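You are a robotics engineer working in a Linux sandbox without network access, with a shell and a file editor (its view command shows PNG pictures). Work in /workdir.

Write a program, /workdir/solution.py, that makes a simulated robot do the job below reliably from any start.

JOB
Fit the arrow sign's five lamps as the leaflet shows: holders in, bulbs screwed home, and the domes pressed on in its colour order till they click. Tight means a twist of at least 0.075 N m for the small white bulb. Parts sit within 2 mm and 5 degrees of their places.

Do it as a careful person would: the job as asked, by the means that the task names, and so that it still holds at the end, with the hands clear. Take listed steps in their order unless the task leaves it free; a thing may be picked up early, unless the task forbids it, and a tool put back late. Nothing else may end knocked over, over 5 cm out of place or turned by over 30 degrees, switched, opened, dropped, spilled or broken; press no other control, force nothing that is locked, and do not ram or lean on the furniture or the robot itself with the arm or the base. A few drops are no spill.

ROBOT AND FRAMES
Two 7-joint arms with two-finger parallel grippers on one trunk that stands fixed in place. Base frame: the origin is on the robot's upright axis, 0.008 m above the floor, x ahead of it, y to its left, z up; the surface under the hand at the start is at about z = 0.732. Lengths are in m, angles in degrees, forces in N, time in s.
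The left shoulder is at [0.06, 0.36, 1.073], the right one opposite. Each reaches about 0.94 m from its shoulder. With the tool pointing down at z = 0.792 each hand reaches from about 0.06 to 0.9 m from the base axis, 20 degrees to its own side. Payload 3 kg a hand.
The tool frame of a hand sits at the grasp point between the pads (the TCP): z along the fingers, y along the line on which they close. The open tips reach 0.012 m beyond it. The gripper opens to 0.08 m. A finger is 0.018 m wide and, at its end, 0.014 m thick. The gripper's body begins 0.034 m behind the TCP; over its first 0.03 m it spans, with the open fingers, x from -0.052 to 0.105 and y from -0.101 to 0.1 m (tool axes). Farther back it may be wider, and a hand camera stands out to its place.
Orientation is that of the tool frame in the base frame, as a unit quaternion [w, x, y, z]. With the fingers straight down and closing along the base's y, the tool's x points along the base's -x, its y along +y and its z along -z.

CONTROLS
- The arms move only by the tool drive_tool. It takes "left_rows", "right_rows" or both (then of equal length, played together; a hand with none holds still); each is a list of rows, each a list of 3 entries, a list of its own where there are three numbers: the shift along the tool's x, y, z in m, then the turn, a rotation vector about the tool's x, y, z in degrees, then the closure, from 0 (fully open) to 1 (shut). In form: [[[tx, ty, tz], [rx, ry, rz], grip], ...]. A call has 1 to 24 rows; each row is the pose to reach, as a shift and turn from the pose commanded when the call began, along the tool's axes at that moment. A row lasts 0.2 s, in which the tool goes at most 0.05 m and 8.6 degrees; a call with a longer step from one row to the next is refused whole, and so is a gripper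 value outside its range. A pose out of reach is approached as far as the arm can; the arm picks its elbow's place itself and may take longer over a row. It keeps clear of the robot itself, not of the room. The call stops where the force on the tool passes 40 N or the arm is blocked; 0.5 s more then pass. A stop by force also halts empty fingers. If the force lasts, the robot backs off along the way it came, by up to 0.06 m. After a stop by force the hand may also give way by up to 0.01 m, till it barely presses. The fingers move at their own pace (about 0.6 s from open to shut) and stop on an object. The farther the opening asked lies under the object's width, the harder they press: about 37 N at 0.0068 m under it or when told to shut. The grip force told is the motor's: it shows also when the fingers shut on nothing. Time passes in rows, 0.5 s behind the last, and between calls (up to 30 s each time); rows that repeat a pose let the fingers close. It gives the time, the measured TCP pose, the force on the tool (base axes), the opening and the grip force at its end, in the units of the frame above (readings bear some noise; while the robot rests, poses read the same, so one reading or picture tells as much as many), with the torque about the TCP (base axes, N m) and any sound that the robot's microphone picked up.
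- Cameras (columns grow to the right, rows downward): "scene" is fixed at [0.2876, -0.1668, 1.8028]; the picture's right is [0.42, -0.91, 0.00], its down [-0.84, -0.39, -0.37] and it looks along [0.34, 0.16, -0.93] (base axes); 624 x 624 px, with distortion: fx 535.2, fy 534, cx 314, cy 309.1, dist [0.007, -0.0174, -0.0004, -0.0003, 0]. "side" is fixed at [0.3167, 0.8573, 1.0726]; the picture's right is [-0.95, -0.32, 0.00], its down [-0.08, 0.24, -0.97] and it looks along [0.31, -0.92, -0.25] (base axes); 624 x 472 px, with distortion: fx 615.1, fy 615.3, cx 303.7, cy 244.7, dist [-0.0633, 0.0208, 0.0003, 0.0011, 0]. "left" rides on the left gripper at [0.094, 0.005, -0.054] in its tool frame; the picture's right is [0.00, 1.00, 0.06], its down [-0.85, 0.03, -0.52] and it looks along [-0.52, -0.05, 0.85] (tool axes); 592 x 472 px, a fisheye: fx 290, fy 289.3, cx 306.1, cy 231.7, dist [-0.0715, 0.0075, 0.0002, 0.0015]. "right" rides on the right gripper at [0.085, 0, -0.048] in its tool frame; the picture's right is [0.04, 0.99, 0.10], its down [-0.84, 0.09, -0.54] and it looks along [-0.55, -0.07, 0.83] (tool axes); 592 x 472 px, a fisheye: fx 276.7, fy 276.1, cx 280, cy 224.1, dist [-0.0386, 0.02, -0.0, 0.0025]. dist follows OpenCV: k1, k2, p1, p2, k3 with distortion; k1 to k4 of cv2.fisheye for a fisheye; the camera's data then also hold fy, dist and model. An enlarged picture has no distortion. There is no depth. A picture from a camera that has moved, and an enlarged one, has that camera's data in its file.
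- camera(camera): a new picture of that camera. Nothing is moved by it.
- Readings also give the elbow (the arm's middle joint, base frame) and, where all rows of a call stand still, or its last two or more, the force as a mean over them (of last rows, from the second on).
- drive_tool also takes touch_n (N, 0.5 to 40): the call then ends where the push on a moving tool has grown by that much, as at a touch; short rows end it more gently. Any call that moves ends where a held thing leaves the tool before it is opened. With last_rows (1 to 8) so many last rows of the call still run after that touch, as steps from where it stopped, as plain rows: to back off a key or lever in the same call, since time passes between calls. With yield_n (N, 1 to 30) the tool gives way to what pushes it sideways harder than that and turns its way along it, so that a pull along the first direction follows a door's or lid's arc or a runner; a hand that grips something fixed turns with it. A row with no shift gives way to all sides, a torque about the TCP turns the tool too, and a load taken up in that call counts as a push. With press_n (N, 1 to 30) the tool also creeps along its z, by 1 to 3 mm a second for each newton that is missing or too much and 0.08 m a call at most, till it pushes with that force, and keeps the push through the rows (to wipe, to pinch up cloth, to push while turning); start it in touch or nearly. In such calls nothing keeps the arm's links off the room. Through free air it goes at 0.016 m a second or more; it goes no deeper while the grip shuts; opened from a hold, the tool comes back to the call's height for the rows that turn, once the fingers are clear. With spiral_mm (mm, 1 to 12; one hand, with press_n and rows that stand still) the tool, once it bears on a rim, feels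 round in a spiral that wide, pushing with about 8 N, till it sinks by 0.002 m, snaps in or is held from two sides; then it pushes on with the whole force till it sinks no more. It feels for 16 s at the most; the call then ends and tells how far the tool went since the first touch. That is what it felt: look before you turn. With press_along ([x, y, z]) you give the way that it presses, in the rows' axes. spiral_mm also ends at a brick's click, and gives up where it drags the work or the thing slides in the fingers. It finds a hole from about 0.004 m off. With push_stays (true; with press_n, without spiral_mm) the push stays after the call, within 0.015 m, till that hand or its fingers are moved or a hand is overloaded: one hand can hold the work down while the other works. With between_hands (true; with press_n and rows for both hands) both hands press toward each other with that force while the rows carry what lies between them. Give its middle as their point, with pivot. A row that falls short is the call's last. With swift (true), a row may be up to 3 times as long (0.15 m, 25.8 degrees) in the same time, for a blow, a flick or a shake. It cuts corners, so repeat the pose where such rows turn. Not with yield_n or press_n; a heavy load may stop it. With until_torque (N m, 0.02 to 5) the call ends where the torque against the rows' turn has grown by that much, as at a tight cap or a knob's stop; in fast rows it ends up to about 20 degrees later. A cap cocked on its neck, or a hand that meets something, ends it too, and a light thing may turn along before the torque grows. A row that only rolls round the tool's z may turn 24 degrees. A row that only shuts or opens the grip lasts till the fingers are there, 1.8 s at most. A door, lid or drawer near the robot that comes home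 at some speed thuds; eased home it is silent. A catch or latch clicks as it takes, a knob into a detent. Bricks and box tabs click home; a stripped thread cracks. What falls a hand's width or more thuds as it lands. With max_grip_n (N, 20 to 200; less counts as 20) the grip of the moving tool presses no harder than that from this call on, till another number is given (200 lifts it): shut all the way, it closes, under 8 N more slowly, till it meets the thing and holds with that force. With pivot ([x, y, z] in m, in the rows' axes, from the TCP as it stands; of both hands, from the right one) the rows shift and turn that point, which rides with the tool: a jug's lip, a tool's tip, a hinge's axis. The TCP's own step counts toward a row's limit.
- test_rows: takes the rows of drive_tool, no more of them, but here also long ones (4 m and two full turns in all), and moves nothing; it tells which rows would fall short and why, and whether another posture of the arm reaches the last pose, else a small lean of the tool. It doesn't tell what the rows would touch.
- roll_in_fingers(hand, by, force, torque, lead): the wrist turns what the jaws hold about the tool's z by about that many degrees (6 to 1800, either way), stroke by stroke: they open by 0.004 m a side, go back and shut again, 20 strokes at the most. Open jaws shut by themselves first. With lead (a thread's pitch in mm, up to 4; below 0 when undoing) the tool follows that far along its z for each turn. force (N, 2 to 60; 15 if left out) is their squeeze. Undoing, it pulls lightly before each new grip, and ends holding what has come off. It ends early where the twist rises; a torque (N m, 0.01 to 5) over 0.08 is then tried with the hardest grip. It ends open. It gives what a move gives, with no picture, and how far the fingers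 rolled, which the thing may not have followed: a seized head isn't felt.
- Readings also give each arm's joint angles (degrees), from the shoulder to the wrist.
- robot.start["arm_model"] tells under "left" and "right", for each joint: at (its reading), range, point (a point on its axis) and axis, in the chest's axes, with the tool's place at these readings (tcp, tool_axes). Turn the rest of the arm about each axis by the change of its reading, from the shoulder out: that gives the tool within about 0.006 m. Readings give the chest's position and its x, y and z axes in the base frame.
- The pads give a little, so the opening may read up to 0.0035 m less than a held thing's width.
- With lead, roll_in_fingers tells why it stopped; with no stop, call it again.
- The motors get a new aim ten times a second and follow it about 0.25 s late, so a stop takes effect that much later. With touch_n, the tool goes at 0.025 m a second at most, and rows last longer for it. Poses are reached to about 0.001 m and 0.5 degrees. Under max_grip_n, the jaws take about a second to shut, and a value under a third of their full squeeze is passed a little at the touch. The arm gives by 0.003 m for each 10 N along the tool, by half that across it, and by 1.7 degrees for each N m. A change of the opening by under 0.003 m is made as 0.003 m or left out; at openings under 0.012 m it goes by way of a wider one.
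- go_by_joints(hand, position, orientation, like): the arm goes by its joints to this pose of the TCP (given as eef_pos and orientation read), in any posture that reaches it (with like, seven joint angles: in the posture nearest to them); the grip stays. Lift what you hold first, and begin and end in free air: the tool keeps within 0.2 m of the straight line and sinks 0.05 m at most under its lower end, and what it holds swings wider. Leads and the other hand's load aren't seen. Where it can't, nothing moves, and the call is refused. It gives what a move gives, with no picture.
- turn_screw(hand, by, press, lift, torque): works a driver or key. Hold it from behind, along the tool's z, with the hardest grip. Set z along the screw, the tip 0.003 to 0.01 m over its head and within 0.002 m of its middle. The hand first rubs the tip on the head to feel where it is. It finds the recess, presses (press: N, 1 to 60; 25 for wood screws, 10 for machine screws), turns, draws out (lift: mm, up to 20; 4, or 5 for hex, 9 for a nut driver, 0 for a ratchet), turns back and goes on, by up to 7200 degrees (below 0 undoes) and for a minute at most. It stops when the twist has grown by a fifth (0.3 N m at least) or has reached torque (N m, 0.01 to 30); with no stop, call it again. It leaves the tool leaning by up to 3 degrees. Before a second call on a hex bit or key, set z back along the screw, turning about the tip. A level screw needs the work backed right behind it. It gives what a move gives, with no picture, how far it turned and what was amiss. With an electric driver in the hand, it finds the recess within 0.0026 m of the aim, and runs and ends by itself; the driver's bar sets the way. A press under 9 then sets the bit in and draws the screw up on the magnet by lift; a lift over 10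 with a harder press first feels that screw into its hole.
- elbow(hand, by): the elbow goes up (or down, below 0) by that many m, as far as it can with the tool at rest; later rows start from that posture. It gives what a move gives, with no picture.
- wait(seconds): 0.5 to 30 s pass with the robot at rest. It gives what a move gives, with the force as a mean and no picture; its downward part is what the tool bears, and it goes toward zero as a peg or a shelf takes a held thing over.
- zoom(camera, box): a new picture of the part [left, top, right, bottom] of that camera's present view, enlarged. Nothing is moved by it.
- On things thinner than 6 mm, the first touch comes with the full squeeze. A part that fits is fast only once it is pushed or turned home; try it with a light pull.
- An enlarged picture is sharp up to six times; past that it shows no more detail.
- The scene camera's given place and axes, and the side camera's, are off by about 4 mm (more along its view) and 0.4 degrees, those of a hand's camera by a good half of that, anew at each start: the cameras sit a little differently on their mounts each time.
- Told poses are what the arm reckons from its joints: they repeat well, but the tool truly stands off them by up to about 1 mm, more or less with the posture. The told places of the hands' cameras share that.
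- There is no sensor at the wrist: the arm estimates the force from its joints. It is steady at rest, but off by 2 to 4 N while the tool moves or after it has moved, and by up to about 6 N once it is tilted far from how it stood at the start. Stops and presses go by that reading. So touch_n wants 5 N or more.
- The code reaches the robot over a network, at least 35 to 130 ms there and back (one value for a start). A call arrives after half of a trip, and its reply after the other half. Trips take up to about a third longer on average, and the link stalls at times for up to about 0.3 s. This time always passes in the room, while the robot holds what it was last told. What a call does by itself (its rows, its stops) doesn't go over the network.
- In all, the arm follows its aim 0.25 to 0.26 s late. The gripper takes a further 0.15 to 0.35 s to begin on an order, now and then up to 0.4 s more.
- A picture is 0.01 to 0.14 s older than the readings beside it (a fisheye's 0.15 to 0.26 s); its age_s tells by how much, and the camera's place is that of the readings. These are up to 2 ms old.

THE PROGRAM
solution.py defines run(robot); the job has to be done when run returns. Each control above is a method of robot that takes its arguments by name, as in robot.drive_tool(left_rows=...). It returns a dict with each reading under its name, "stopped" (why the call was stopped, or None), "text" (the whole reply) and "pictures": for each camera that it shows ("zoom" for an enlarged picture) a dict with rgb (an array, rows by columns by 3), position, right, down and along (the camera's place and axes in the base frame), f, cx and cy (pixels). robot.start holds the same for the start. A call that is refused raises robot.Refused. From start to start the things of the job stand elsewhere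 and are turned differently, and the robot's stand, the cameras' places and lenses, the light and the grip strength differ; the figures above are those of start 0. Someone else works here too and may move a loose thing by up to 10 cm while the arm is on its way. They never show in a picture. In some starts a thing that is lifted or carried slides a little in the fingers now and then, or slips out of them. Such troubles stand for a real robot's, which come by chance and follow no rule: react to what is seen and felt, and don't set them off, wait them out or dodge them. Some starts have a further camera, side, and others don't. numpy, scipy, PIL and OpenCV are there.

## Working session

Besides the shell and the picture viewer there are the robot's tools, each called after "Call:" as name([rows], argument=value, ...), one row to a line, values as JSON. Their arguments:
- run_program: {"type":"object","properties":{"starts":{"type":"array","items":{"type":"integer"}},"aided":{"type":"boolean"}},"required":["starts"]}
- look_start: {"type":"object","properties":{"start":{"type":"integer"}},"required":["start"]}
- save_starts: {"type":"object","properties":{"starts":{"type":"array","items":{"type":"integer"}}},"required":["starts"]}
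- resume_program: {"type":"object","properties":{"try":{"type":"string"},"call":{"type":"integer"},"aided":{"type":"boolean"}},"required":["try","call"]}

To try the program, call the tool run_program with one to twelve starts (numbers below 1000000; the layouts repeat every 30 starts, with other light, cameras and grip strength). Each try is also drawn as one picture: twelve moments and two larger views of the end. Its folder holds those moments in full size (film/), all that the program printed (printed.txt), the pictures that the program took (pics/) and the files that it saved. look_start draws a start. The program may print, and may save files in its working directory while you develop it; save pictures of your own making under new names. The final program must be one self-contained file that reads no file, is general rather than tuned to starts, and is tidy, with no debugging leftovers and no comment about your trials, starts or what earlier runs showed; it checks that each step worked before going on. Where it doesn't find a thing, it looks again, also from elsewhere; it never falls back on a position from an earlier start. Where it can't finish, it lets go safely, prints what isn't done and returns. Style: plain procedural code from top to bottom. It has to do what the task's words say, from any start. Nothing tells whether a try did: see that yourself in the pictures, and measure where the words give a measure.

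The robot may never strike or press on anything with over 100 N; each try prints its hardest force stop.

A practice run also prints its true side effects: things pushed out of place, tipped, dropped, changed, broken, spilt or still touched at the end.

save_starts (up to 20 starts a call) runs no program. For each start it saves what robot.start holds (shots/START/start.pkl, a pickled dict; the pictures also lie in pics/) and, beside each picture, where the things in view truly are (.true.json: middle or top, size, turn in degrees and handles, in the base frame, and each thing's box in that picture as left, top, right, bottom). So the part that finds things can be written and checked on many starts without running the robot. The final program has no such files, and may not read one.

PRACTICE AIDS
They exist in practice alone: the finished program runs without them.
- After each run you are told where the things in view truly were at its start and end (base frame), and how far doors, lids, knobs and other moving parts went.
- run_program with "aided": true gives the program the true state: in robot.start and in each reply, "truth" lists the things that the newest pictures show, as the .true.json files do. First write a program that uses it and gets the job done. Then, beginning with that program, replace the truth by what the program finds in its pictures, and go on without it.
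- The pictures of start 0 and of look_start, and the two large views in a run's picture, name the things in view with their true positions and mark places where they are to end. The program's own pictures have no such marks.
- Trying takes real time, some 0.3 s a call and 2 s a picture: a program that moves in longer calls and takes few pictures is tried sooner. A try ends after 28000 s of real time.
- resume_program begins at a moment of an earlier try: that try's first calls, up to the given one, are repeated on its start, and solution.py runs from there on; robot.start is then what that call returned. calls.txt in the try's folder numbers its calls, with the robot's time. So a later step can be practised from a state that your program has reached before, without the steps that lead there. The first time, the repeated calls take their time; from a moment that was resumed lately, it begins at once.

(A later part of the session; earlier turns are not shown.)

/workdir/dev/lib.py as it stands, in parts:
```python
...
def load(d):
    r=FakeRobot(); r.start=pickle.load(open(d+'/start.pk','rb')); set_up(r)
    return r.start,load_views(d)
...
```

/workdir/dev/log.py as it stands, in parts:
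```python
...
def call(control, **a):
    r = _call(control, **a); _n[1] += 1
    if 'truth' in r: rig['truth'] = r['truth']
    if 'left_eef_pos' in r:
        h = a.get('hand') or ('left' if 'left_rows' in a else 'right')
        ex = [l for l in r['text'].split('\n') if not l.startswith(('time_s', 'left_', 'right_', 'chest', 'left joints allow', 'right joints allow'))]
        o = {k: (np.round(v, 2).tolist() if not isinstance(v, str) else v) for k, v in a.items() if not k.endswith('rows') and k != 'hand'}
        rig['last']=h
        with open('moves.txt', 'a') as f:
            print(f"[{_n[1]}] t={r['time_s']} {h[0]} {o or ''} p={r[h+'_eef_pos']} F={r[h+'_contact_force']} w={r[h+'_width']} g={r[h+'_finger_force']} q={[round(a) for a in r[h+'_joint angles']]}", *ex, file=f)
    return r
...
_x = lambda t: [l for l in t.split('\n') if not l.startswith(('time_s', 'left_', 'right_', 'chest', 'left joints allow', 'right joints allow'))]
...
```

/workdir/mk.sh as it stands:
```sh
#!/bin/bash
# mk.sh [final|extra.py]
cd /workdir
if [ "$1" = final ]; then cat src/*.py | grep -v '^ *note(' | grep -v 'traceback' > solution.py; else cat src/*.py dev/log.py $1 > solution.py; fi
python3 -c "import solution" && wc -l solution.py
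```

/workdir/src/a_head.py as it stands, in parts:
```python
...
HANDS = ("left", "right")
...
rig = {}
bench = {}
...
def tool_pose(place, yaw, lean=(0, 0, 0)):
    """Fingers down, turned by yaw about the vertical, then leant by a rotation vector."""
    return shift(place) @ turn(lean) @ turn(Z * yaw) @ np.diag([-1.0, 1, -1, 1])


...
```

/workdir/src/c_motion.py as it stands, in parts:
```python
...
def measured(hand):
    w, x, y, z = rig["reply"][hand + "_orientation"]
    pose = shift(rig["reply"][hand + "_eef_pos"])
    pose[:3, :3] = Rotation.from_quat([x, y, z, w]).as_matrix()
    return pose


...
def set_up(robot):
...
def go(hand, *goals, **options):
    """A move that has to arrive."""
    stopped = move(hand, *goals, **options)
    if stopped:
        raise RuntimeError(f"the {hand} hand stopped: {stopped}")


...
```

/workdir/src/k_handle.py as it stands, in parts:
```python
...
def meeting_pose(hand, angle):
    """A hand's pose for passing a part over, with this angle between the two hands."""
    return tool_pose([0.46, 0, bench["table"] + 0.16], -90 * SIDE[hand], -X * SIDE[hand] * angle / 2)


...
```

Call:
run_program(starts=[0,19,3], aided=true)

```text
start 0: the program ran to its end; ended at 465 s after 248 calls; force stops 0; side effects: none; picture: runs/012_start0/film.png
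truly, at the start (base frame, m): black lamp holder middle [0.614, 0.281, 0.757], turned 161.0 degrees; black lamp holder middle [0.513, 0.173, 0.757], turned 106.0 degrees; black lamp holder middle [0.654, 0.263, 0.757], turned 21.0 degrees; black lamp holder middle [0.785, 0.23, 0.757], turned 162.0 degrees; black lamp holder middle [0.754, 0.051, 0.757], turned -13.0 degrees; small white bulb middle [0.721, 0.29, 0.752], turned 54.0 degrees; yellow lamp dome middle [0.729, -0.19, 0.769], turned 23.0 degrees; small white bulb middle [0.65, 0.379, 0.743], turned 101.0 degrees; red lamp dome middle [0.765, -0.015, 0.769], turned 168.0 degrees; small white bulb middle [0.802, 0.023, 0.752], turned -83.0 degrees; blue lamp dome middle [0.5, -0.349, 0.769], turned -36.0 degrees; small white bulb middle [0.713, -0.104, 0.752], turned -96.0 degrees; yellow lamp dome middle [0.632, -0.436, 0.769], turned -12.0 degrees; small white bulb middle [0.768, -0.105, 0.752], turned -2.0 degrees; green lamp dome middle [0.715, -0.435, 0.769], turned -36.0 degrees; arrow sign body middle [0.58, -0.07, 0.756], turned -93.0 degrees
truly, at the end (base frame, m): black lamp holder middle [0.586, 0.025, 0.768], turned 177.0 degrees; black lamp holder middle [0.581, -0.049, 0.768], turned -4.0 degrees; black lamp holder middle [0.59, 0.1, 0.768], turned 87.0 degrees; black lamp holder middle [0.577, -0.124, 0.768], turned 177.0 degrees; black lamp holder middle [0.573, -0.199, 0.768], turned -3.0 degrees; small white bulb middle [0.721, 0.29, 0.752], turned 54.0 degrees; yellow lamp dome middle [0.73, -0.19, 0.769], turned 23.0 degrees; small white bulb middle [0.403, -0.002, 0.754], turned 90.0 degrees; red lamp dome middle [0.765, -0.015, 0.769], turned 168.0 degrees; small white bulb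 middle [0.802, 0.023, 0.752], turned -83.0 degrees; blue lamp dome middle [0.5, -0.35, 0.769], turned -36.0 degrees; small white bulb middle [0.713, -0.104, 0.752], turned -96.0 degrees; yellow lamp dome middle [0.632, -0.436, 0.769], turned -12.0 degrees; small white bulb middle [0.768, -0.105, 0.752], turned -2.0 degrees; green lamp dome middle [0.715, -0.435, 0.769], turned -36.0 degrees; green t-shirt middle [0.549, -0.62, 0.764], its own corners (two of the hem, then the upper outer ends) [[0.47, -0.62, 0.734], [0.542, -0.616, 0.734], [0.593, -0.721, 0.734], [0.499, -0.54, 0.734]], the middle of its top edge [0.631, -0.647, 0.737], 21% lying open
Lamp 1: the right hand stopped: out of reach
Lamp 1: the right hand stopped: out of reach
Lamp 1: the right hand stopped: out of reach
Lamp 1: the white bulb is not where it was
Lamp 1: the white bulb is not where it was
Lamp 1: the white bulb is not where it was
Lamp 1: the white bulb is not where it was
Lamp 1: the white bulb is not where it was
Not done: the bulb of lamp 1 could not be fitted
Traceback (most recent call last):
  File "solution.py", line 1439, in run
    fit_part(colour, step % 5)
    ~~~~~~~~^^^^^^^^^^^^^^^^^^
  File "solution.py", line 1486, in wrapped
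    try: r = f(*a, **k)
             ~^^^^^^^^^
  File "solution.py", line 1430, in fit_part
    raise LookupError(f"the {KINDS[colour]} of lamp {seat + 1} could not be fitted")
LookupError: the bulb of lamp 1 could not be fitted

start 19: the program ran to its end; ended at 1216 s after 565 calls; force stops 0; side effects: arrow dome is still touched; picture: runs/012_start19/film.png
truly, at the start (base frame, m): black lamp holder middle [0.353, 0.244, 0.755], turned -47.0 degrees; black lamp holder middle [0.458, 0.224, 0.755], turned 63.0 degrees; black lamp holder middle [0.627, 0.423, 0.764], turned 15.0 degrees; black lamp holder middle [0.655, 0.324, 0.764], turned 49.0 degrees; black lamp holder middle [0.762, 0.244, 0.764], turned -61.0 degrees; small white bulb middle [0.722, 0.436, 0.759], turned 95.0 degrees; yellow lamp dome middle [0.757, -0.247, 0.776], turned -174.0 degrees; small white bulb middle [0.79, 0.357, 0.759], turned -66.0 degrees; red lamp dome middle [0.376, -0.232, 0.768], turned 56.0 degrees; small white bulb middle [0.807, 0.09, 0.759], turned 165.0 degrees; blue lamp dome middle [0.744, -0.074, 0.776], turned -36.0 degrees; small white bulb middle [0.771, 0.137, 0.759], turned 78.0 degrees; yellow lamp dome middle [0.671, -0.313, 0.776], turned 26.0 degrees; small white bulb middle [0.732, 0.027, 0.759], turned -103.0 degrees; green lamp dome middle [0.725, -0.148, 0.776], turned 117.0 degrees; arrow sign body middle [0.597, 0.055, 0.763], turned -87.0 degrees
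truly, at the end (base frame, m): black lamp holder middle [0.597, 0.077, 0.775], turned -175.0 degrees; black lamp holder middle [0.588, 0.225, 0.775], turned 95.0 degrees; black lamp holder middle [0.593, 0.151, 0.775], turned 4.0 degrees; black lamp holder middle [0.601, 0.004, 0.775], turned 94.0 degrees; black lamp holder middle [0.606, -0.07, 0.775], turned 3.0 degrees; small white bulb middle [0.593, 0.151, 0.798], turned 95.0 degrees; yellow lamp dome middle [0.38, 0.52, 0.951], turned -112.0 degrees; small white bulb middle [0.597, 0.077, 0.798], turned -77.0 degrees; red lamp dome middle [0.376, -0.232, 0.768], turned 56.0 degrees; small white bulb middle [0.606, -0.07, 0.798], turned -55.0 degrees; blue lamp dome middle [0.745, -0.074, 0.776], turned -36.0 degrees; small white bulb middle [0.601, 0.004, 0.798], turned 99.0 degrees; yellow lamp dome middle [0.672, -0.313, 0.776], turned 26.0 degrees; small white bulb middle [0.588, 0.225, 0.798], turned 103.0 degrees; green lamp dome middle [0.725, -0.148, 0.776], turned 117.0 degrees; green t-shirt middle [0.63, -0.495, 0.772], its own corners (two of the hem, then the upper outer ends) [[0.551, -0.504, 0.741], [0.622, -0.491, 0.741], [0.685, -0.59, 0.741], [0.57, -0.421, 0.741]], the middle of its top edge [0.715, -0.512, 0.745], 21% lying open
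Lamp 3: the right hand stopped: out of reach
Lamp 5: the left hand stopped: out of reach
Lamp 1: the dome is not seen in the left hand
Lamp 1: the dome is not seen in the left hand
Lamp 1: the dome is not seen in the left hand
Lamp 1: the dome is not seen in the left hand
Lamp 1: the dome is not seen in the left hand
Lamp 1: the dome is not seen in the left hand
Lamp 1: the dome is not seen in the left hand
Lamp 1: the dome is not seen in the left hand
Not done: the dome of lamp 1 could not be fitted
Traceback (most recent call last):
  File "solution.py", line 1439, in run
    fit_part(colour, step % 5)
    ~~~~~~~~^^^^^^^^^^^^^^^^^^
  File "solution.py", line 1486, in wrapped
    try: r = f(*a, **k)
             ~^^^^^^^^^
  File "solution.py", line 1430, in fit_part
    raise LookupError(f"the {KINDS[colour]} of lamp {seat + 1} could not be fitted")
LookupError: the dome of lamp 1 could not be fitted

start 3: the program ran to its end; ended at 832 s after 406 calls; force stops 0; side effects: arrow bulb is still touched; picture: runs/012_start3/film.png
truly, at the start (base frame, m): black lamp holder middle [0.614, 0.249, 0.753], turned -144.0 degrees; black lamp holder middle [0.501, -0.205, 0.753], turned 110.0 degrees; black lamp holder middle [0.677, 0.2, 0.761], turned 104.0 degrees; black lamp holder middle [0.686, 0.132, 0.761], turned -90.0 degrees; black lamp holder middle [0.826, -0.07, 0.761], turned 66.0 degrees; small white bulb middle [0.801, 0.177, 0.757], turned 56.0 degrees; yellow lamp dome middle [0.774, -0.357, 0.774], turned 178.0 degrees; small white bulb middle [0.823, 0.121, 0.757], turned 49.0 degrees; red lamp dome middle [0.748, -0.523, 0.774], turned 121.0 degrees; small white bulb middle [0.824, -0.032, 0.757], turned -65.0 degrees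; blue lamp dome middle [0.812, -0.271, 0.774], turned -57.0 degrees; small white bulb middle [0.757, -0.157, 0.757], turned -31.0 degrees; yellow lamp dome middle [0.524, -0.44, 0.774], turned 141.0 degrees; small white bulb middle [0.78, 0.064, 0.757], turned 164.0 degrees; green lamp dome middle [0.724, -0.475, 0.774], turned -79.0 degrees; arrow sign body middle [0.622, -0.156, 0.76], turned -89.0 degrees
truly, at the end (base frame, m): black lamp holder middle [0.619, -0.061, 0.773], turned -88.0 degrees; black lamp holder middle [0.622, -0.134, 0.773], turned -178.0 degrees; black lamp holder middle [0.618, 0.012, 0.773], turned -177.0 degrees; black lamp holder middle [0.624, -0.207, 0.773], turned -179.0 degrees; black lamp holder middle [0.625, -0.28, 0.773], turned -88.0 degrees; small white bulb middle [0.383, 0.521, 0.946], turned -29.0 degrees; yellow lamp dome middle [0.774, -0.357, 0.774], turned 178.0 degrees; small white bulb middle [0.842, 0.062, 0.757], turned -172.0 degrees; red lamp dome middle [0.748, -0.523, 0.774], turned 121.0 degrees; small white bulb middle [0.619, -0.061, 0.795], turned 127.0 degrees; blue lamp dome middle [0.812, -0.271, 0.774], turned -57.0 degrees; small white bulb middle [0.618, 0.012, 0.795], turned -82.0 degrees; yellow lamp dome middle [0.524, -0.44, 0.774], turned 141.0 degrees; small white bulb middle [0.78, 0.064, 0.757], turned 164.0 degrees; green lamp dome middle [0.724, -0.475, 0.774], turned -79.0 degrees
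Lamp 2: the left hand stopped: out of reach
Lamp 2: the left hand stopped: out of reach
Lamp 3: the white bulb is not where it was
Lamp 3: the left hand stopped: out of reach
Lamp 3: the left hand stopped: out of reach
Lamp 3: the left hand stopped: out of reach
Lamp 3: the left hand stopped: out of reach
Lamp 3: the left hand stopped: out of reach
Lamp 3: the left hand stopped: out of reach
Lamp 3: the left hand stopped: out of reach
Not done: the bulb of lamp 3 could not be fitted
Traceback (most recent call last):
  File "solution.py", line 1439, in run
    fit_part(colour, step % 5)
    ~~~~~~~~^^^^^^^^^^^^^^^^^^
  File "solution.py", line 1486, in wrapped
    try: r = f(*a, **k)
             ~^^^^^^^^^
  File "solution.py", line 1430, in fit_part
    raise LookupError(f"the {KINDS[colour]} of lamp {seat + 1} could not be fitted")
LookupError: the bulb of lamp 3 could not be fitted
```

```bash
cd /workdir && grep -v 'seat score\|seat_offset\|refit_held \[' runs/012_start19/notes.txt | cut -c1-230 | sed -n '1,125p'
```

```text
#0 p0 survey None
#38 p18 calibrate: 1.0 [ 0.3  1.8  3.9 -0.1  0.2 -0.1] [-2.4 -2.   4.5 -0.2 -0.  -0.1]
#38 p18 survey: 15 size 101.41 [597.8  55.1 769.5] [[0.597, 0.055, 0.763]]
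#43 p20 read_leaflet: ['yellow', 'red', 'blue', 'yellow', 'green'] 239.71
#43 p20 fit_part ======= black 0 real 102 sim 85.5
#43 p20 pick_up left black head 0.0 at [458.9 224.5 769.1] w 20.28 31.28 yaw -57.81 [-0.  0.  0.]
#51 p22 close_on err [ 0.2 -1.2 -0.9] tilt 0/0
#53 p22 pick_up: left black head 0.04 at [458.2 222.8 769. ] w 20.28 31.28 yaw -56.06 [ 0. -0.  0.] got 19.8
#57 p24 refit_held: [ 0.3  0.1 29. ] [ -1.2  -0.1 -57.3] err [ 1.  -0.4  0. ] tilt 1/0 0.77 0.74
#59 p24 press 25 6 {} foot -9.08
#60 p24 press: foot -9.37
#64 p26 seated holder [-0.2  0.1  1.3] 0.54 0.67 err [ 0.8 -0.8 -0.8] tilt 0/0 [587.8 224.2 769.5]
#64 p26 fit_part ======= black 1 real 131 sim 118.8
#64 p26 pick_up left black head 0.0 at [627.7 423.2 778.1] w 20.28 31.28 yaw -44.85 [ 0. -0.  0.]
#71 p28 close_on err [ 1.  -0.4 -1.3] tilt 0/0
#73 p28 pick_up: left black head 0.02 at [628.  422.6 777.7] w 20.28 31.28 yaw -44.79 [ 0.  0. -0.] got 19.8
#78 p30 refit_held: [ 0.1 -0.3 29.3] [ -1.7  -0.1 -57.3] err [ 0.5 -1.4 -0.2] tilt 1/1 0.72 0.85
#80 p30 press 20 10 {'spiral_mm': 3} foot -0.66
#81 p30 press: foot -9.34 the left tool went since the first touch: [-0.0001, -0.0001, -0.0085] stopped in row 10 (left hand): it sank and bears again, or is held from two sides; the commanded pose is now the measured one
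#81 p30 press 25 6 {} foot -9.34
#82 p30 press: foot -9.54
#86 p32 seated holder [0.1 0.2 0.8] 1.18 0.74 err [-0.  -0.5 -0.8] tilt 0/0 [593.  150.5 769.5]
#86 p32 fit_part ======= black 2 real 163 sim 152.7
#86 p32 pick_up right black head 0.0 at [352.6 244.2 769.2] w 20.28 31.28 yaw 101.95 [-0. -0.  0.]
#94 p34 close_on err [-0.4  0.4 -0.9] tilt 0/0
#96 p34 pick_up: right black head 0.02 at [352.6 244.4 769.1] w 20.28 31.28 yaw 102.27 [-0. -0.  0.] got 19.8
#100 p36 refit_held: [-0.1  0.6 28.8] [ -0.3  -0.1 -57.3] err [ 1.3  0.1 -0.7] tilt 0/0 0.74 0.76
#102 p36 press 25 6 {} foot -9.04
#103 p36 press: foot -9.24
#107 p38 seated holder [0.3 0.3 0.8] 0.49 0.7 err [ 0.1 -0.3 -0.8] tilt 0/0 [597.1  77.7 769.5]
#107 p38 fit_part ======= black 3 real 195 sim 190.4
#107 p38 pick_up left black head 0.0 at [655.3 323.7 777.9] w 20.28 31.28 yaw -55.72 [-0. -0.  0.]
#115 p40 close_on err [ 1.  -1.1 -1.2] tilt 0/0
#117 p40 pick_up: left black head 0.01 at [656.  322.9 777.7] w 20.28 31.28 yaw -56.21 [-0.  0.  0.] got 19.1
#121 p42 refit_held: [ 0.6  0.  29.6] [ -0.5  -0.2 -57.3] err [ 1.1 -0.3 -0.5] tilt 1/0 0.65 0.84
#123 p42 press 25 6 {} foot -9.44
#124 p42 press: foot -9.83
#128 p44 seated holder [ 0.5 -0.3  0.6] 0.25 0.72 err [-0.3 -0.4 -0.8] tilt 0/0 [601.7   3.6 769.5]
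#128 p44 fit_part ======= black 4 real 226 sim 223.9
#128 p44 pick_up left black head 0.0 at [762.  244.  778.2] w 20.28 31.28 yaw -45.29 [ 0.  0. -0.]
#135 p46 close_on err [ 0.2 -1.3 -1.3] tilt 0/0
#137 p46 pick_up: left black head 0.01 at [762.2 242.7 777.7] w 20.28 31.28 yaw -45.4 [ 0.  0. -0.] got 19.1
#142 p48 refit_held: [ 0.8 -0.1 28.9] [ -0.8  -0.  -57.3] err [ 0.7 -0.   0.5] tilt 1/0 0.62 0.81
#144 p48 press 25 6 {} foot -8.76
#145 p48 press: foot -8.96
#149 p50 seated holder [-0.1 -0.2  1.2] 0.71 0.73 err [ 0.4 -0.3 -0.8] tilt 0/0 [606.4 -70.3 769.5]
#149 p50 fit_part ======= white 0 real 260 sim 257.2
#149 p50 pick_up right white foot 2.27 at [716.3  30.9 761.3] w 13.18 24.18 yaw -12.68 [ 0.  0. -0.]
#157 p52 close_on err [ 0.3  0.2 -0.3] tilt 90/90
#159 p52 pick_up: right white foot 2.28 at [716.5  30.8 761.7] w 13.18 24.18 yaw -12.91 [-0. -0.  0.] got 11.6
#159 p52 hand_over right
#165 p54 refit_held: [4.1 0.2 3.1] [-57.3   0.8  -1. ] err [0.1 0.9 0.4] tilt 44/44 0.88 0.73
#167 p54 close_on err [0.1 1.1 0.3] tilt 44/44
#175 p56 refit_held: [-1.7 -0.  32.7] [  0.2   0.  -57.3] err [ 0.5 -0.  -0.5] tilt 0/0 0.64 0.62
#178 p58 refit_held: [-2.1  0.2 32.5] [  0.7  -0.  -57.3] err [ 0.3 -0.5 -0.9] tilt 1/0 0.7 0.55
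#180 p58 entered 11.55
#181 p58 started 11.26
#183 p58 twist [589.1 224.1 809.8]
#184 p58 twist: [588.1 224.3 806.1] fingers rolled: 524.0 strokes: 6 stopped: the twist at the wrist rose to the torque asked for
#187 p60 seated bulb [-0.1 -0.   1.3] 0.84 0.8 err [ 0.8  0.2 -1.6] tilt 0/0 [588.8 224.2 769.5]
#187 p60 fit_part ======= white 1 real 381 sim 369.5
#187 p60 pick_up left white foot 1.07 at [706.  434.8 762.5] w 13.18 24.18 yaw 4.88 [ 0.  -0.4  0. ]
#194 p62 close_on err [ 0.5  0.6 -0.3] tilt 89/90
#196 p62 pick_up: left white foot 1.09 at [706.3 435.5 761.5] w 13.18 24.18 yaw 3.93 [ 0.1 -0.7  0. ] got 11.2
#196 p62 hand_over left
#202 p64 refit_held: [ 5.1 -0.2  2.7] [-57.3  -0.3   0.8] err [-0.1  0.  -0.1] tilt 46/46 0.85 0.85
#204 p64 close_on err [-0.2 -0.4 -0.1] tilt 46/46
#213 p66 refit_held: [-0.9  0.2 32.2] [  0.9  -0.1 -57.3] err [ 0.1  0.1 -0.7] tilt 1/0 0.73 0.69
#216 p68 refit_held: [-0.7  0.2 32.3] [  0.6  -0.1 -57.3] err [ 0.3  0.7 -0.8] tilt 0/1 0.75 0.61
#218 p68 entered 11.53
#219 p68 started 11.23
#221 p68 twist [593.  150.8 810.6]
#222 p68 twist: [592.2 150.5 806.5] fingers rolled: 548.0 strokes: 5 stopped: the twist at the wrist rose to the torque asked for
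#225 p70 seated bulb [ 0.1 -0.2  0.8] 0.68 0.68 err [-0.2  0.1 -1.6] tilt 0/0 [592.8 151.1 769.5]
#225 p70 fit_part ======= white 2 real 504 sim 478.3
#225 p70 pick_up left white foot 1.17 at [775.9 350.4 761.7] w 13.18 24.18 yaw 24.72 [ 0. -0.  0.]
#233 p72 close_on err [ 0.8  0.4 -0.3] tilt 90/90
#235 p72 pick_up: left white foot 1.17 at [776.  350.8 761.7] w 13.18 24.18 yaw 24.24 [ 0. -0.  0.] got 11.2
#235 p72 hand_over left
#241 p74 refit_held: [ 4.1 -0.2  3.6] [-57.2  -0.3   3.2] err [-0.  -0.6 -0.1] tilt 49/49 0.9 0.87
#243 p74 close_on err [-0.1 -1.1 -0.1] tilt 49/49
#248 p74 !! line_up RuntimeError('the right hand stopped: out of reach')
#248 p74 recover
#250 p74 set_down right
#254 p74 pick_up left white head 0.0 at [420.6   4.7 772.2] w 21.3 32.3 yaw -89.0 [ 0.2  0.  -0. ]
#262 p76 close_on err [-0.5 -0.1 -0.9] tilt 0/0
#264 p76 pick_up: left white head 0.03 at [420.5   5.9 770.7] w 21.3 32.3 yaw -90.53 [ 0.  0. -0.] got 20.1
#268 p78 refit_held: [-0.7  0.  31.2] [  0.3  -0.  -57.3] err [ 0.7  0.3 -0. ] tilt 0/0 0.65 0.75
#270 p78 entered 11.88
#271 p78 started 11.39
#273 p78 twist [598.1  77.5 809.1]
#274 p78 twist: [596.8  77.  805.4] fingers rolled: 534.0 strokes: 6 stopped: the twist at the wrist rose to the torque asked for
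#277 p80 seated bulb [-0.1  0.1  1. ] 0.35 0.79 err [ 0.7  0.  -1.6] tilt 0/0 [597.7  77.  769.5]
#277 p80 fit_part ======= white 3 real 642 sim 616.8
#277 p80 pick_up left white carry 4.09 at [764.7 138.2 762.4] w 21.3 32.3 yaw -12.07 [-0. -0.  0.]
#285 p82 close_on err [ 0.1 -0.5 -0.4] tilt 90/90
#287 p82 pick_up: left white carry 4.1 at [764.2 138.  762.6] w 21.3 32.3 yaw -11.54 [-0. -0.  0.] got 19.8
#287 p82 set_down left
#292 p82 pick_up right white foot 1.27 at [404.2   3.  753.6] w 13.18 24.18 yaw 3.44 [-0.   0.2  0. ]
#300 p84 close_on err [0.3 0.6 0. ] tilt 90/77
#302 p84 pick_up: right white foot 1.28 at [401.1   3.6 753. ] w 13.18 24.18 yaw 3.48 [ 0. -0.  0.] got 11.6
#302 p84 hand_over right
#307 p86 refit_held: [ 5.4 -0.1  3.8] [-57.    0.2  -5.4] err [ 0.  -1.7  0.7] tilt 40/32 0.79 0.73
#309 p86 close_on err [ 0.4 -1.8  0.8] tilt 40/32
#317 p88 refit_held: [ 3.8 -0.  32. ] [ -6.1   0.1 -57. ] err [-0.1 -0.4 -0.4] tilt 6/8 0.69 0.73
#320 p90 refit_held: [ 4. -0. 32.] [ -7.2   0.2 -56.8] err [ 0.4 -0.5 -0.7] tilt 1/2 0.67 0.68
#322 p90 entered 11.6
#323 p90 started 11.11
#325 p90 twist [603.2   3.6 809. ]
#326 p90 twist: [601.8   3.8 806.8] fingers rolled: 534.0 strokes: 6 stopped: the twist at the wrist rose to the torque asked for
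#329 p92 seated bulb [-0.3  0.   1. ] 0.32 0.78 err [ 1.2 -0.5 -1.6] tilt 0/0 [602.2   3.5 769.5]
#329 p92 fit_part ======= white 4 real 794 sim 754.9
#329 p92 pick_up left white carry 5.33 at [806.4  90.5 762.5] w 41.58 52.58 yaw -15.01 [-2.6 -9.7  0. ]
#337 p94 close_on err [ 0.2  0.3 -0.5] tilt 90/90
#339 p94 pick_up: left white carry 6.13 at [806.   90.6 765.4] w 41.58 52.58 yaw -16.07 [-2.8 -9.6  0. ] got 40.9
#339 p94 set_down left
#343 p94 pick_up right white foot 1.28 at [437.2   4.  753.2] w 13.18 24.18 yaw 178.9 [-0. -0.  0.]
#351 p96 close_on err [-0.7 -0.1 -0.9] tilt 90/90
#353 p96 pick_up: right white foot 1.29 at [436.6   4.8 753.1] w 13.18 24.18 yaw 179.74 [ 0.  0. -0.] got 11.2
#353 p96 hand_over right
#358 p98 refit_held: [ 3.7 -0.1  3.6] [-57.3  -0.4  -0.4] err [-0.   1.2  0.5] tilt 45/45 0.86 0.81
#360 p98 close_on err [-0.   1.3  0.5] tilt 45/45
#365 p98 !! line_up RuntimeError('the left hand stopped: out of reach')
#365 p98 recover
#367 p98 set_down left
```

```bash
cd /workdir && grep -B2 'out of reach' runs/012_start{0,19,3}/moves.txt | grep -v '!!' | cut -d/ -f2- | sed 's/moves.txt//' | cut -c1-420 | head -40
```

```text
012_start0/-[171] t=303.6 l  p=[0.3798, 0.4198, 0.9524] F=[-0.4, 0.6, 0.3] w=0.0216 g=0.0 q=[-12, -29, 1, 167, 1, 42, -56]
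012_start0/-[172] t=305.1 l  p=[0.3797, 0.523, 0.9522] F=[0.0, 0.2, 0.4] w=0.0216 g=0.1 q=[-19, -22, -9, 161, -5, 41, -68]
012_start0/:[173] t=309.0 r  p=[0.5748, 0.0882, 0.8711] F=[-0.1, -0.9, -0.2] w=0.0204 g=21.3 q=[164, -89, -91, 93, -88, 84, 56] right hand out of reach, approached as far as the arm can: row 16 (row 16: joint 1 at its end (1 is at the shoulder); short by 0.009 m and 5.0 degrees)
--
012_start0/-[188] t=333.7 r  p=[0.4036, -0.0017, 0.8672] F=[-1.4, -0.7, -2.6] w=0.0208 g=21.0 q=[144, -81, -92, 131, -85, 82, -10]
012_start0/-#188 p56 pick_up: right white head 0.12 at [403.4  -1.6 764.2] w 21.61 32.61 yaw 104.96 [-0. -0.  0.] got 20.8
012_start0/:[189] t=336.4 r  p=[0.5503, 0.0815, 0.8671] F=[-1.2, -0.6, -0.1] w=0.0208 g=21.0 q=[164, -89, -91, 96, -89, 89, 48] right hand out of reach, approached as far as the arm can: row 11 (row 11: joint 1 at its end (1 is at the shoulder); short by 0.009 m and 4.0 degrees)
--
012_start0/-[204] t=360.6 r  p=[0.4022, -0.0014, 0.8671] F=[-1.4, -1.7, -2.8] w=0.0208 g=20.6 q=[144, -79, -93, 131, -84, 80, -2]
012_start0/-#204 p58 pick_up: right white head 0.06 at [402.7  -1.1 764.2] w 21.61 32.61 yaw 97.19 [-0. -0.  0.] got 20.8
012_start0/:[205] t=363.3 r  p=[0.5512, 0.0808, 0.8674] F=[0.4, 0.3, -0.2] w=0.0208 g=20.6 q=[164, -92, -89, 96, -92, 91, 50] right hand out of reach, approached as far as the arm can: row 10 (row 10: joint 1 at its end (1 is at the shoulder); short by 0.006 m and 2.0 degrees)
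--
012_start19/-[246] t=515.4 l  p=[0.4596, 0.1351, 0.9346] F=[-1.4, -3.8, -0.8] w=0.0215 g=0.0 q=[101, -77, -98, 149, -65, 35, -36]
012_start19/-[247] t=518.8 l  p=[0.3802, 0.4203, 0.9602] F=[0.4, -3.6, -2.3] w=0.0215 g=0.2 q=[50, -61, -65, 161, -58, 70, -13]
012_start19/:[248] t=522.9 r  p=[0.5912, 0.0711, 0.8758] F=[0.7, -0.6, 1.5] w=0.0201 g=27.4 q=[164, -88, -91, 91, -87, 87, 59] right hand out of reach, approached as far as the arm can: row 17 (row 17: joint 1 at its end (1 is at the shoulder); short by 0.008 m and 4.0 degrees)
--
012_start19/-[363] t=816.4 r  p=[0.4596, -0.1355, 0.9348] F=[-0.7, 2.2, 2.3] w=0.0215 g=0.2 q=[101, -77, -98, 149, -64, 35, -37]
012_start19/-[364] t=819.7 r  p=[0.3791, -0.42, 0.9595] F=[0.4, 1.5, 1.1] w=0.0215 g=0.1 q=[50, -62, -65, 162, -58, 70, -13]
012_start19/:[365] t=823.7 l  p=[0.5996, -0.0669, 0.8758] F=[-2.6, -2.3, 1.1] w=0.0201 g=27.5 q=[164, -89, -90, 90, -88, 88, 58] left hand out of reach, approached as far as the arm can: row 17 (row 17: joint 1 at its end (1 is at the shoulder); short by 0.008 m and 4.0 degrees)
--
012_start3/-[232] t=465.4 r  p=[0.4592, -0.1373, 0.9294] F=[1.6, 1.2, 1.8] w=0.0214 g=0.0 q=[-76, 46, 88, 155, 12, 14, -94]
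012_start3/-[233] t=468.8 r  p=[0.3798, -0.42, 0.9571] F=[-0.2, 0.3, 1.9] w=0.0214 g=0.0 q=[-151, 39, 135, 165, -35, 51, -30]
012_start3/:[234] t=473.0 l  p=[0.6149, -0.0572, 0.8728] F=[0.1, 0.6, -0.1] w=0.02 g=24.3 q=[164, -90, -90, 88, -89, 89, 57] left hand out of reach, approached as far as the arm can: row 18 (row 18: joint 1 at its end (1 is at the shoulder); short by 0.006 m and 3.0 degrees)
--
012_start3/-[249] t=497.6 l  p=[0.4391, 0.0001, 0.872] F=[-0.6, 0.0, -0.8] w=0.02 g=23.8 q=[145, -79, -93, 126, -83, 81, 7]
012_start3/-#249 p70 pick_up: left white head 0.15 at [438.9  -0.2 768.4] w 21.12 32.12 yaw -83.62 [ 0. -0.  0.] got 20.0
012_start3/:[250] t=500.2 l  p=[0.6084, -0.0556, 0.8715] F=[-0.7, 0.5, -0.9] w=0.02 g=23.5 q=[164, -89, -91, 89, -89, 89, 55] left hand out of reach, approached as far as the arm can: row 10 (row 10: joint 1 at its end (1 is at the shoulder); short by 0.013 m and 5.0 degrees)
--
012_start3/-[285] t=618.8 l  p=[0.8115, 0.1313, 0.872] F=[0.1, 0.2, -0.9] w=0.0299 g=0.2 q=[157, -84, -100, 67, -81, 73, 2]
012_start3/-[286] t=620.2 r  p=[0.3802, -0.3609, 0.9965] F=[-0.2, 0.5, -0.2] w=0.0328 g=0.1 q=[-49, -52, 50, 162, 42, 66, -78]
012_start3/:[287] t=622.1 l  p=[0.8056, 0.1364, 0.9458] F=[-0.5, 0.1, -1.6] w=0.0299 g=0.0 q=[164, -82, -90, 55, -84, 93, 26] left hand out of reach, approached as far as the arm can: row 7 (row 7: joint 1 at its end (1 is at the shoulder); short by 0.008 m and 3.0 degrees)
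012_start3/-#287 p78 recover
012_start3/:[288] t=623.1 l  p=[0.8051, 0.1377, 0.9587] F=[0.0, 0.5, -0.9] w=0.0299 g=0.1 q=[164, -82, -90, 54, -83, 94, 26] left hand out of reach, approached as far as the arm can: row 2 (row 2: joint 1 at its end (1 is at the shoulder); short by 0.013 m and 0.0 degrees)
--
012_start3/-[323] t=690.0 r  p=[0.3801, -0.4203, 0.9578] F=[1.1, 2.0, 1.4] w=0.0214 g=0.2 q=[-154, 37, 138, 165, -32, 49, -32]
012_start3/-[324] t=691.7 r  p=[0.3807, -0.5535, 0.9571] F=[0.3, 0.4, 1.8] w=0.0214 g=0.0 q=[-148, 43, 114, 155, -48, 57, -41]
012_start3/:[325] t=695.2 l  p=[0.5877, -0.0993, 0.8809] F=[-0.5, 0.5, 0.4] w=0.02 g=24.4 q=[164, -92, -89, 91, -89, 82, 47] left hand out of reach, approached as far as the arm can: row 14 (row 14: joint 1 at its end (1 is at the shoulder); short by 0.006 m and 2.0 degrees)
--
012_start3/-[340] t=719.8 l  p=[0.4386, -0.0001, 0.8719] F=[-0.2, 0.5, -0.7] w=0.02 g=24.4 q=[145, -79, -93, 126, -83, 81, 2]
012_start3/-#340 p86 pick_up: left white head 0.01 at [438.8   0.  768.3] w 21.12 32.12 yaw -88.58 [ 0.  0. -0.] got 20.0
```

```bash
cd /workdir && python3 - <<'E'
import pickle
s=pickle.load(open('runs/012_start19/start.pk','rb'))
for k,v in s['arm_model']['left'].items(): print(k,v)
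print(s['arm_model']['right']['axis'])
E
grep '^\[' runs/012_start19/moves.txt | sed 's/ F=.*q=/ q=/; s/{.*}//' | awk 'NR<=28 || (NR>=92 && NR<=150)' | cut -c1-100
```

```text
at [5.04, -4.59, 2.82, 136.21, 0.3, 48.36, 7.66]
range [[-164.0, 164.0], [-99.0, 99.0], [-164.0, 164.0], [6.0, 174.0], [-164.0, 164.0], [-33.0, 179.0], [-209.0, 119.0]]
point [[0.06, 0.36, 0.0], [0.06, 0.36, 0.0], [0.0348, 0.3622, 0.315], [0.1163, 0.351, 0.3216], [0.455, 0.305, 0.1282], [0.455, 0.305, 0.1282], [0.5422, 0.2933, 0.0212]]
axis [[0.0, 0.0, -1.0], [0.0879, 0.9961, 0.0], [0.0797, -0.007, -0.9968], [0.1366, 0.9906, 0.0039], [-0.7408, 0.0995, 0.6643], [0.1331, 0.9911, 0.0], [-0.0001, 0.0001, 1.0]]
slides [False, False, False, False, False, False, False]
tcp [0.5423, 0.2933, -0.0788]
tool_axes [[-1.0, -0.0003, -0.0001], [-0.0003, 1.0, -0.0001], [0.0001, -0.0001, -1.0]]
[[0.0, 0.0, 1.0], [-0.1365, 0.9906, 0.0], [-0.0973, -0.0134, 0.9952], [-0.2275, 0.9737, -0.0091], [0.7297, 0.1643, -0.6637], [-0.2197, 0.9756, -0.0001], [0.0, -0.0001, -1.0]]
[1] t=3.1 l  p=[0.4001, 0.45, 1.02] q=[-6, -32, -9, 158, -6, 54, -10]
[2] t=5.4 l  p=[0.4003, 0.45, 1.0199] q=[-6, -32, -9, 158, -6, 54, -10]
[3] t=6.5 r  p=[0.5289, -0.2501, 0.9953] q=[8, -6, 5, 137, 1, 48, 13]
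[5] t=7.9 l  p=[0.4003, 0.45, 1.0199] q=[-6, -32, -9, 158, -6, 54, -10]
[6] t=8.9 r  p=[0.5289, -0.2501, 0.9953] q=[8, -6, 5, 137, 1, 48, 13]
[8] t=11.0 r  p=[0.3993, -0.4501, 1.0202] q=[-5, -32, -10, 158, -6, 54, -10]
[9] t=13.3 r  p=[0.3994, -0.45, 1.0201] q=[-5, -32, -10, 158, -6, 54, -10]
[10] t=14.3 r  p=[0.3995, -0.45, 1.0201] q=[-5, -32, -10, 158, -6, 54, -10]
[12] t=15.8 r  p=[0.3995, -0.45, 1.0201] q=[-5, -32, -10, 158, -6, 54, -10]
[13] t=16.8 r  p=[0.3995, -0.45, 1.0201] q=[-5, -32, -10, 158, -6, 54, -10]
[15] t=18.5 l  p=[0.4545, 0.4583, 1.0167] q=[-4, -21, -10, 149, -4, 52, -10]
[17] t=20.5 l  p=[0.4657, 0.2989, 1.0168] q=[5, -20, 4, 148, 2, 52, 7]
[19] t=22.6 l  p=[0.4764, 0.1389, 1.0164] q=[12, -10, 15, 138, 3, 52, 26]
[21] t=26.4 l  p=[0.7086, 0.1158, 1.0165] q=[7, 29, 17, 87, -9, 66, -74]
[23] t=28.4 l  p=[0.6973, 0.2749, 1.0167] q=[-5, 20, 14, 101, -6, 60, -89]
[25] t=30.7 l  p=[0.6861, 0.4346, 1.0169] q=[-16, 17, 10, 104, -3, 59, -105]
[27] t=32.7 r  p=[0.5124, -0.3636, 1.0183] q=[2, -12, -3, 141, -1, 52, 0]
[29] t=34.7 r  p=[0.5009, -0.2046, 1.0181] q=[10, -10, 9, 138, 2, 52, 18]
[31] t=36.9 r  p=[0.4894, -0.0447, 1.0181] q=[18, 1, 18, 126, 0, 53, 36]
[33] t=40.8 r  p=[0.7175, 0.0129, 1.0176] q=[16, 45, 24, 62, -17, 76, -63]
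[35] t=42.8 r  p=[0.7285, -0.1471, 1.0182] q=[0, 32, 23, 84, -13, 67, -75]
[37] t=44.8 r  p=[0.7393, -0.3062, 1.0175] q=[-12, 28, 20, 90, -10, 64, -90]
[39] t=78.2 l  p=[0.7796, 0.0681, 0.9978] q=[18, 43, 6, 68, -4, 62, -1]
[41] t=82.2 l  p=[0.3791, 0.3875, 0.9589] q=[0, -31, -5, 167, -4, 44, -47]
[42] t=85.5 r  p=[0.7747, -0.032, 0.9988] q=[19, 46, 9, 63, -8, 65, 8]
[44] t=89.3 r  p=[0.3795, -0.3589, 0.9588] q=[0, -32, 0, 168, 0, 43, -45]
[45] t=91.5 l  p=[0.4586, 0.2247, 0.884] q=[13, -1, 6, 153, 0, 28, -39]
[47] t=92.9 l  p=[0.4594, 0.2233, 0.8291] q=[13, 9, 5, 152, -3, 19, -37]
[136] t=235.2 l  p=[0.7623, 0.2424, 0.7778] q=[28, 55, -24, 84, 27, 47, -50]
[137] t=237.3 l  p=[0.7624, 0.2429, 0.8743] q=[31, 46, -28, 86, 24, 55, -49]
[138] t=240.0 r  p=[0.3786, -0.4902, 0.9601] q=[12, -32, -38, 162, -26, 47, -48]
[139] t=243.2 l  p=[0.6062, -0.0707, 0.8262] q=[65, 49, -33, 90, 32, 50, 38]
[140] t=245.5 r  p=[0.4371, -0.2898, 0.9352] q=[52, -27, -52, 170, 2, 10, -54]
[143] t=247.4 l  p=[0.6063, -0.0695, 0.8083] q=[65, 51, -32, 90, 33, 48, 39]
[144] t=250.9 l  p=[0.6062, -0.0701, 0.7895] q=[64, 53, -31, 89, 33, 47, 39] stopped in row 15 (left
[145] t=252.7 l  p=[0.6067, -0.07, 0.7893] q=[64, 53, -31, 89, 33, 46, 39]
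[146] t=254.8 l  p=[0.6065, -0.0701, 0.7893] q=[64, 53, -31, 89, 33, 46, 39]
[147] t=257.2 l  p=[0.6061, -0.0694, 0.8376] q=[60, 46, -26, 91, 25, 49, 12]
[150] t=261.6 l  p=[0.3804, 0.4503, 0.961] q=[30, -41, -50, 163, -39, 53, -32]
[151] t=265.2 r  p=[0.7171, 0.0304, 0.8743] q=[59, 65, -49, 64, 47, 71, 25]
[153] t=266.8 r  p=[0.7166, 0.0307, 0.8208] q=[57, 69, -46, 63, 48, 66, 26]
[155] t=268.2 r  p=[0.7168, 0.0305, 0.8113] q=[57, 70, -46, 63, 48, 65, 26]
[156] t=269.3 r  p=[0.7167, 0.0305, 0.8113] q=[58, 69, -46, 64, 48, 65, 26]
[157] t=272.3 r  p=[0.7169, 0.0308, 0.7611] q=[56, 75, -45, 60, 50, 62, 26]
[158] t=273.4 r  p=[0.7165, 0.0304, 0.761] q=[56, 75, -45, 60, 50, 62, 25]
[159] t=275.6 r  p=[0.7167, 0.0302, 0.8742] q=[59, 65, -50, 65, 47, 70, 25]
[160] t=280.3 r  p=[0.46, -0.0008, 0.8995] q=[64, 13, -28, 136, 91, 39, -130]
[161] t=281.1 r  p=[0.4606, 0.0004, 0.8996] q=[64, 13, -28, 136, 91, 40, -130]
[162] t=282.2 l  p=[0.3807, 0.4497, 0.961] q=[30, -41, -50, 163, -39, 53, -32]
[163] t=286.2 l  p=[0.4611, 0.0555, 0.9527] q=[118, -46, -95, 150, -15, 11, -61]
[166] t=287.6 l  p=[0.46, 0.0453, 0.9421] q=[122, -44, -98, 149, -15, 8, -60]
[167] t=290.2 l  p=[0.4605, 0.0212, 0.9175] q=[132, -44, -105, 147, -14, 4, -60]
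[168] t=291.4 l  p=[0.4606, 0.0212, 0.9166] q=[132, -44, -105, 147, -14, 4, -60]
[169] t=292.3 r  p=[0.4604, 0.0003, 0.8986] q=[64, 13, -28, 136, 91, 40, -131]
[170] t=294.5 r  p=[0.4608, -0.135, 0.9344] q=[55, -3, -35, 148, 72, 43, -130]
[171] t=297.8 r  p=[0.379, -0.4205, 0.9589] q=[3, -31, -16, 167, -12, 44, -48]
[172] t=302.2 l  p=[0.5888, 0.2274, 0.8403] q=[145, -33, -132, 126, -40, 39, 30]
[173] t=305.6 r  p=[0.4198, 0.0082, 0.9349] q=[50, 3, 1, 149, 35, 1, -36]
[176] t=307.1 l  p=[0.5875, 0.2247, 0.8429] q=[145, -32, -132, 126, -40, 39, 30]
[179] t=309.0 l  p=[0.5879, 0.2243, 0.8264] q=[144, -36, -131, 124, -45, 40, 33]
[180] t=311.6 l  p=[0.5877, 0.225, 0.8138] q=[145, -38, -132, 124, -46, 39, 34] stopped in row 10 (l
[181] t=314.8 l  p=[0.5886, 0.2249, 0.8135] q=[136, -47, -122, 123, -60, 46, -29]
[182] t=316.3 l  p=[0.5886, 0.2248, 0.8135] q=[136, -46, -122, 123, -60, 46, -29]
[183] t=317.3 l  p=[0.5891, 0.2241, 0.8098] q=[135, -47, -122, 123, -60, 45, -29]
[184] t=365.6 l  p=[0.5881, 0.2243, 0.8061] q=[130, -56, -115, 122, -70, 54, -35] fingers rolled: 52
[185] t=369.5 l  p=[0.5882, 0.2242, 0.8662] q=[130, -42, -115, 124, -53, 50, 37]
[188] t=372.5 l  p=[0.7059, 0.4352, 0.8772] q=[125, -50, -123, 101, -49, 57, 26]
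[190] t=374.0 l  p=[0.7056, 0.4356, 0.8232] q=[128, -54, -127, 100, -53, 54, 28]
[192] t=375.3 l  p=[0.7061, 0.4353, 0.8118] q=[128, -56, -128, 100, -55, 52, 28]
[193] t=376.3 l  p=[0.7062, 0.4353, 0.8118] q=[128, -56, -128, 100, -55, 52, 28]
[194] t=379.2 l  p=[0.7068, 0.4353, 0.7619] q=[131, -60, -133, 98, -57, 49, 29]
[195] t=380.4 l  p=[0.7068, 0.4352, 0.7618] q=[131, -60, -133, 98, -57, 49, 29]
[196] t=382.5 l  p=[0.7065, 0.4353, 0.874] q=[125, -50, -123, 102, -50, 57, 26]
[197] t=385.7 r  p=[0.379, -0.4198, 0.9604] q=[3, -31, -16, 166, -12, 45, -47]
[198] t=390.4 l  p=[0.4601, -0.0001, 0.8999] q=[132, -68, -109, 137, -74, 17, -17]
[199] t=391.4 r  p=[0.3796, -0.4199, 0.9603] q=[3, -31, -16, 166, -12, 45, -47]
[200] t=395.4 r  p=[0.4601, -0.0563, 0.951] q=[67, 0, -37, 143, 77, 39, -124]
[203] t=396.9 r  p=[0.4604, -0.0457, 0.9402] q=[68, 3, -36, 142, 82, 40, -127]
[204] t=399.4 r  p=[0.46, -0.021, 0.9161] q=[72, 10, -38, 139, 89, 41, -130]
[205] t=400.6 r  p=[0.4598, -0.021, 0.9162] q=[72, 9, -38, 139, 89, 41, -130]
[206] t=401.7 l  p=[0.4602, 0.0, 0.9] q=[132, -68, -109, 137, -74, 17, -17]
[207] t=403.9 l  p=[0.4604, 0.1355, 0.935] q=[101, -74, -98, 150, -61, 32, -38]
[208] t=407.2 l  p=[0.3801, 0.4203, 0.9593] q=[48, -59, -64, 162, -56, 68, -14]
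[209] t=409.1 l  p=[0.3803, 0.5703, 0.9589] q=[40, -61, -74, 151, -61, 72, -34]
[210] t=413.5 r  p=[0.5932, 0.1492, 0.8399] q=[75, 62, -47, 75, 47, 63, 10]
[211] t=416.2 l  p=[0.4251, 0.3693, 0.9341] q=[54, -60, -84, 165, -64, 36, -23]
[214] t=417.7 r  p=[0.593, 0.1505, 0.8407] q=[75, 62, -47, 74, 47, 64, 10]
```

```bash
cd /workdir && sed -n '170,174p' runs/012_start19/calls.txt; cat > tmp/e.py <<'E'
def run(robot):
    import pickle
    st=robot.start
    class R: pass
    r=R(); r.start=pickle.load(open('/workdir/runs/012_start19/start.pk','rb')); set_up(r)
    rig['robot']=robot; rig['reply']=st
    bench['table']=.739
    for h in HANDS: rig['aim'][h]=measured(h); rig['closure'][h]=1 if h=='left' else .6
    def show(h,r):
        print(r['time_s'],h,r[h+'_eef_pos'],np.round(r[h+'_joint angles']),r[h+'_elbow'],_x(r['text']))
    def joints(h,p,like):
        x,y,z,w=Rotation.from_matrix(p[:3,:3]).as_quat()
        try: show(h,call('go_by_joints',hand=h,position=p[:3,3].tolist(),orientation=[w,x,y,z],like=like)); rig['aim'][h]=p
        except robot.Refused as e: print('refused',e)
    show('left',st)
    for k in range(2):
        try: show('left',call('elbow',hand='left',by=0.3))
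        except robot.Refused as e: print('refused',e)
    go('left',tool_pose([.5,.1,.95],-12)); show('left',rig['reply'])
    show('left',call('elbow',hand='left',by=0.2))
    joints('left',rig['aim']['left'],[30,10,0,130,0,40,0])
    joints('left',meeting_pose('left',90),[30,10,0,130,0,40,-45])
    joints('left',tool_pose([.38,.42,.96],-45),[0,0,0,130,0,40,-45])
    for k in range(2):
        go('left',meeting_pose('left',90)); show('left',rig['reply'])
        show('left',call('elbow',hand='left',by=0.2))
        go('left',tool_pose([.6,-.1,.9],-12)); show('left',rig['reply'])
        show('left',call('elbow',hand='left',by=0.2))
        go('left',tool_pose([.38,.42,.96],-45)); show('left',rig['reply'])
        show('left',call('elbow',hand='left',by=0.2))
E
./mk.sh tmp/e.py
```

```text
170 294.5 s drive_tool
171 297.8 s drive_tool
172 302.2 s drive_tool
173 305.6 s drive_tool
174 305.6 s zoom
1540 solution.py
```

Call:
resume_program(try="012_start19", call=171)

```text
start 19: the program crashed; ended at 326 s after 10 calls; force stops 0; side effects: arrow bulb is still touched; picture: runs/013_start19/film.png
truly, at the start (base frame, m): black lamp holder middle [0.353, 0.244, 0.755], turned -47.0 degrees; black lamp holder middle [0.458, 0.224, 0.755], turned 63.0 degrees; black lamp holder middle [0.627, 0.423, 0.764], turned 15.0 degrees; black lamp holder middle [0.655, 0.324, 0.764], turned 49.0 degrees; black lamp holder middle [0.762, 0.244, 0.764], turned -61.0 degrees; small white bulb middle [0.722, 0.436, 0.759], turned 95.0 degrees; yellow lamp dome middle [0.757, -0.247, 0.776], turned -174.0 degrees; small white bulb middle [0.79, 0.357, 0.759], turned -66.0 degrees; red lamp dome middle [0.376, -0.232, 0.768], turned 56.0 degrees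; small white bulb middle [0.807, 0.09, 0.759], turned 165.0 degrees; blue lamp dome middle [0.744, -0.074, 0.776], turned -36.0 degrees; small white bulb middle [0.771, 0.137, 0.759], turned 78.0 degrees; yellow lamp dome middle [0.671, -0.313, 0.776], turned 26.0 degrees; small white bulb middle [0.732, 0.027, 0.759], turned -103.0 degrees; green lamp dome middle [0.725, -0.148, 0.776], turned 117.0 degrees; arrow sign body middle [0.597, 0.055, 0.763], turned -87.0 degrees
truly, at the end (base frame, m): black lamp holder middle [0.597, 0.078, 0.775], turned -177.0 degrees; black lamp holder middle [0.588, 0.225, 0.775], turned 93.0 degrees; black lamp holder middle [0.593, 0.151, 0.775], turned 4.0 degrees; black lamp holder middle [0.602, 0.003, 0.775], turned 93.0 degrees; black lamp holder middle [0.606, -0.07, 0.775], turned 3.0 degrees; small white bulb middle [0.722, 0.436, 0.759], turned 95.0 degrees; yellow lamp dome middle [0.757, -0.247, 0.776], turned -174.0 degrees; small white bulb middle [0.79, 0.357, 0.759], turned -66.0 degrees; red lamp dome middle [0.376, -0.232, 0.768], turned 56.0 degrees; small white bulb middle [0.807, 0.09, 0.759], turned 165.0 degrees; blue lamp dome middle [0.745, -0.074, 0.776], turned -36.0 degrees; small white bulb middle [0.771, 0.136, 0.759], turned 78.0 degrees; yellow lamp dome middle [0.672, -0.313, 0.776], turned 26.0 degrees; small white bulb middle [0.583, -0.088, 0.888], turned -6.0 degrees; green lamp dome middle [0.725, -0.148, 0.776], turned 117.0 degrees; arrow sign body middle [0.598, 0.055, 0.763], turned -87.0 degrees
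297.8 left [0.4603, 0.0211, 0.9168] [ 132.  -44. -105.  147.  -14.    4.  -60.] [0.2771, 0.4801, 1.2852] []
300.3 left [0.4602, 0.0207, 0.9173] [ 158.  -14. -120.  140.   76.   24. -125.] [0.193, 0.3379, 1.37] ['left hand out of reach, approached as far as the arm can: row 1']
301.2 left [0.4602, 0.0209, 0.917] [ 158.  -14. -120.  140.   76.   24. -124.] [0.193, 0.3379, 1.37] ['left hand out of reach, approached as far as the arm can: row 1']
305.1 left [0.4997, 0.1002, 0.95] [ 144.   -9. -113.  134.  -12.   43.   27.] [0.169, 0.346, 1.38] []
306.0 left [0.4996, 0.1002, 0.9499] [ 144.   -9. -113.  134.  -12.   43.   27.] [0.169, 0.346, 1.38] ['left hand out of reach, approached as far as the arm can: row 1']
refused it found no way there; nothing moved
312.8 left [0.4597, 0.0002, 0.899] [-40.  45.  72. 145.  -0.   0. -72.] [0.296, 0.4571, 1.278] []
318.3 left [0.3802, 0.4203, 0.9597] [ 16. -34. -31. 166. -23.  47. -39.] [-0.0409, 0.435, 1.374] []
321.5 left [0.46, -0.0009, 0.8987] [ 146.  -36. -106.  140.   52.    6. -112.] [0.2721, 0.4071, 1.317] []
322.9 left [0.4603, -0.0005, 0.8992] [ 162.  -20. -123.  137.   77.   20. -128.] [0.225, 0.3401, 1.354] ['left hand out of reach, approached as far as the arm can: row 1']
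Traceback (most recent call last):
  File "solution.py", line 1537, in run
    go('left',tool_pose([.6,-.1,.9],-12)); show('left',rig['reply'])
    ~~^^^^^^^^^^^^^^^^^^^^^^^^^^^^^^^^^^^
  File "solution.py", line 274, in go
    raise RuntimeError(f"the {hand} hand stopped: {stopped}")
RuntimeError: the left hand stopped: out of reach
```

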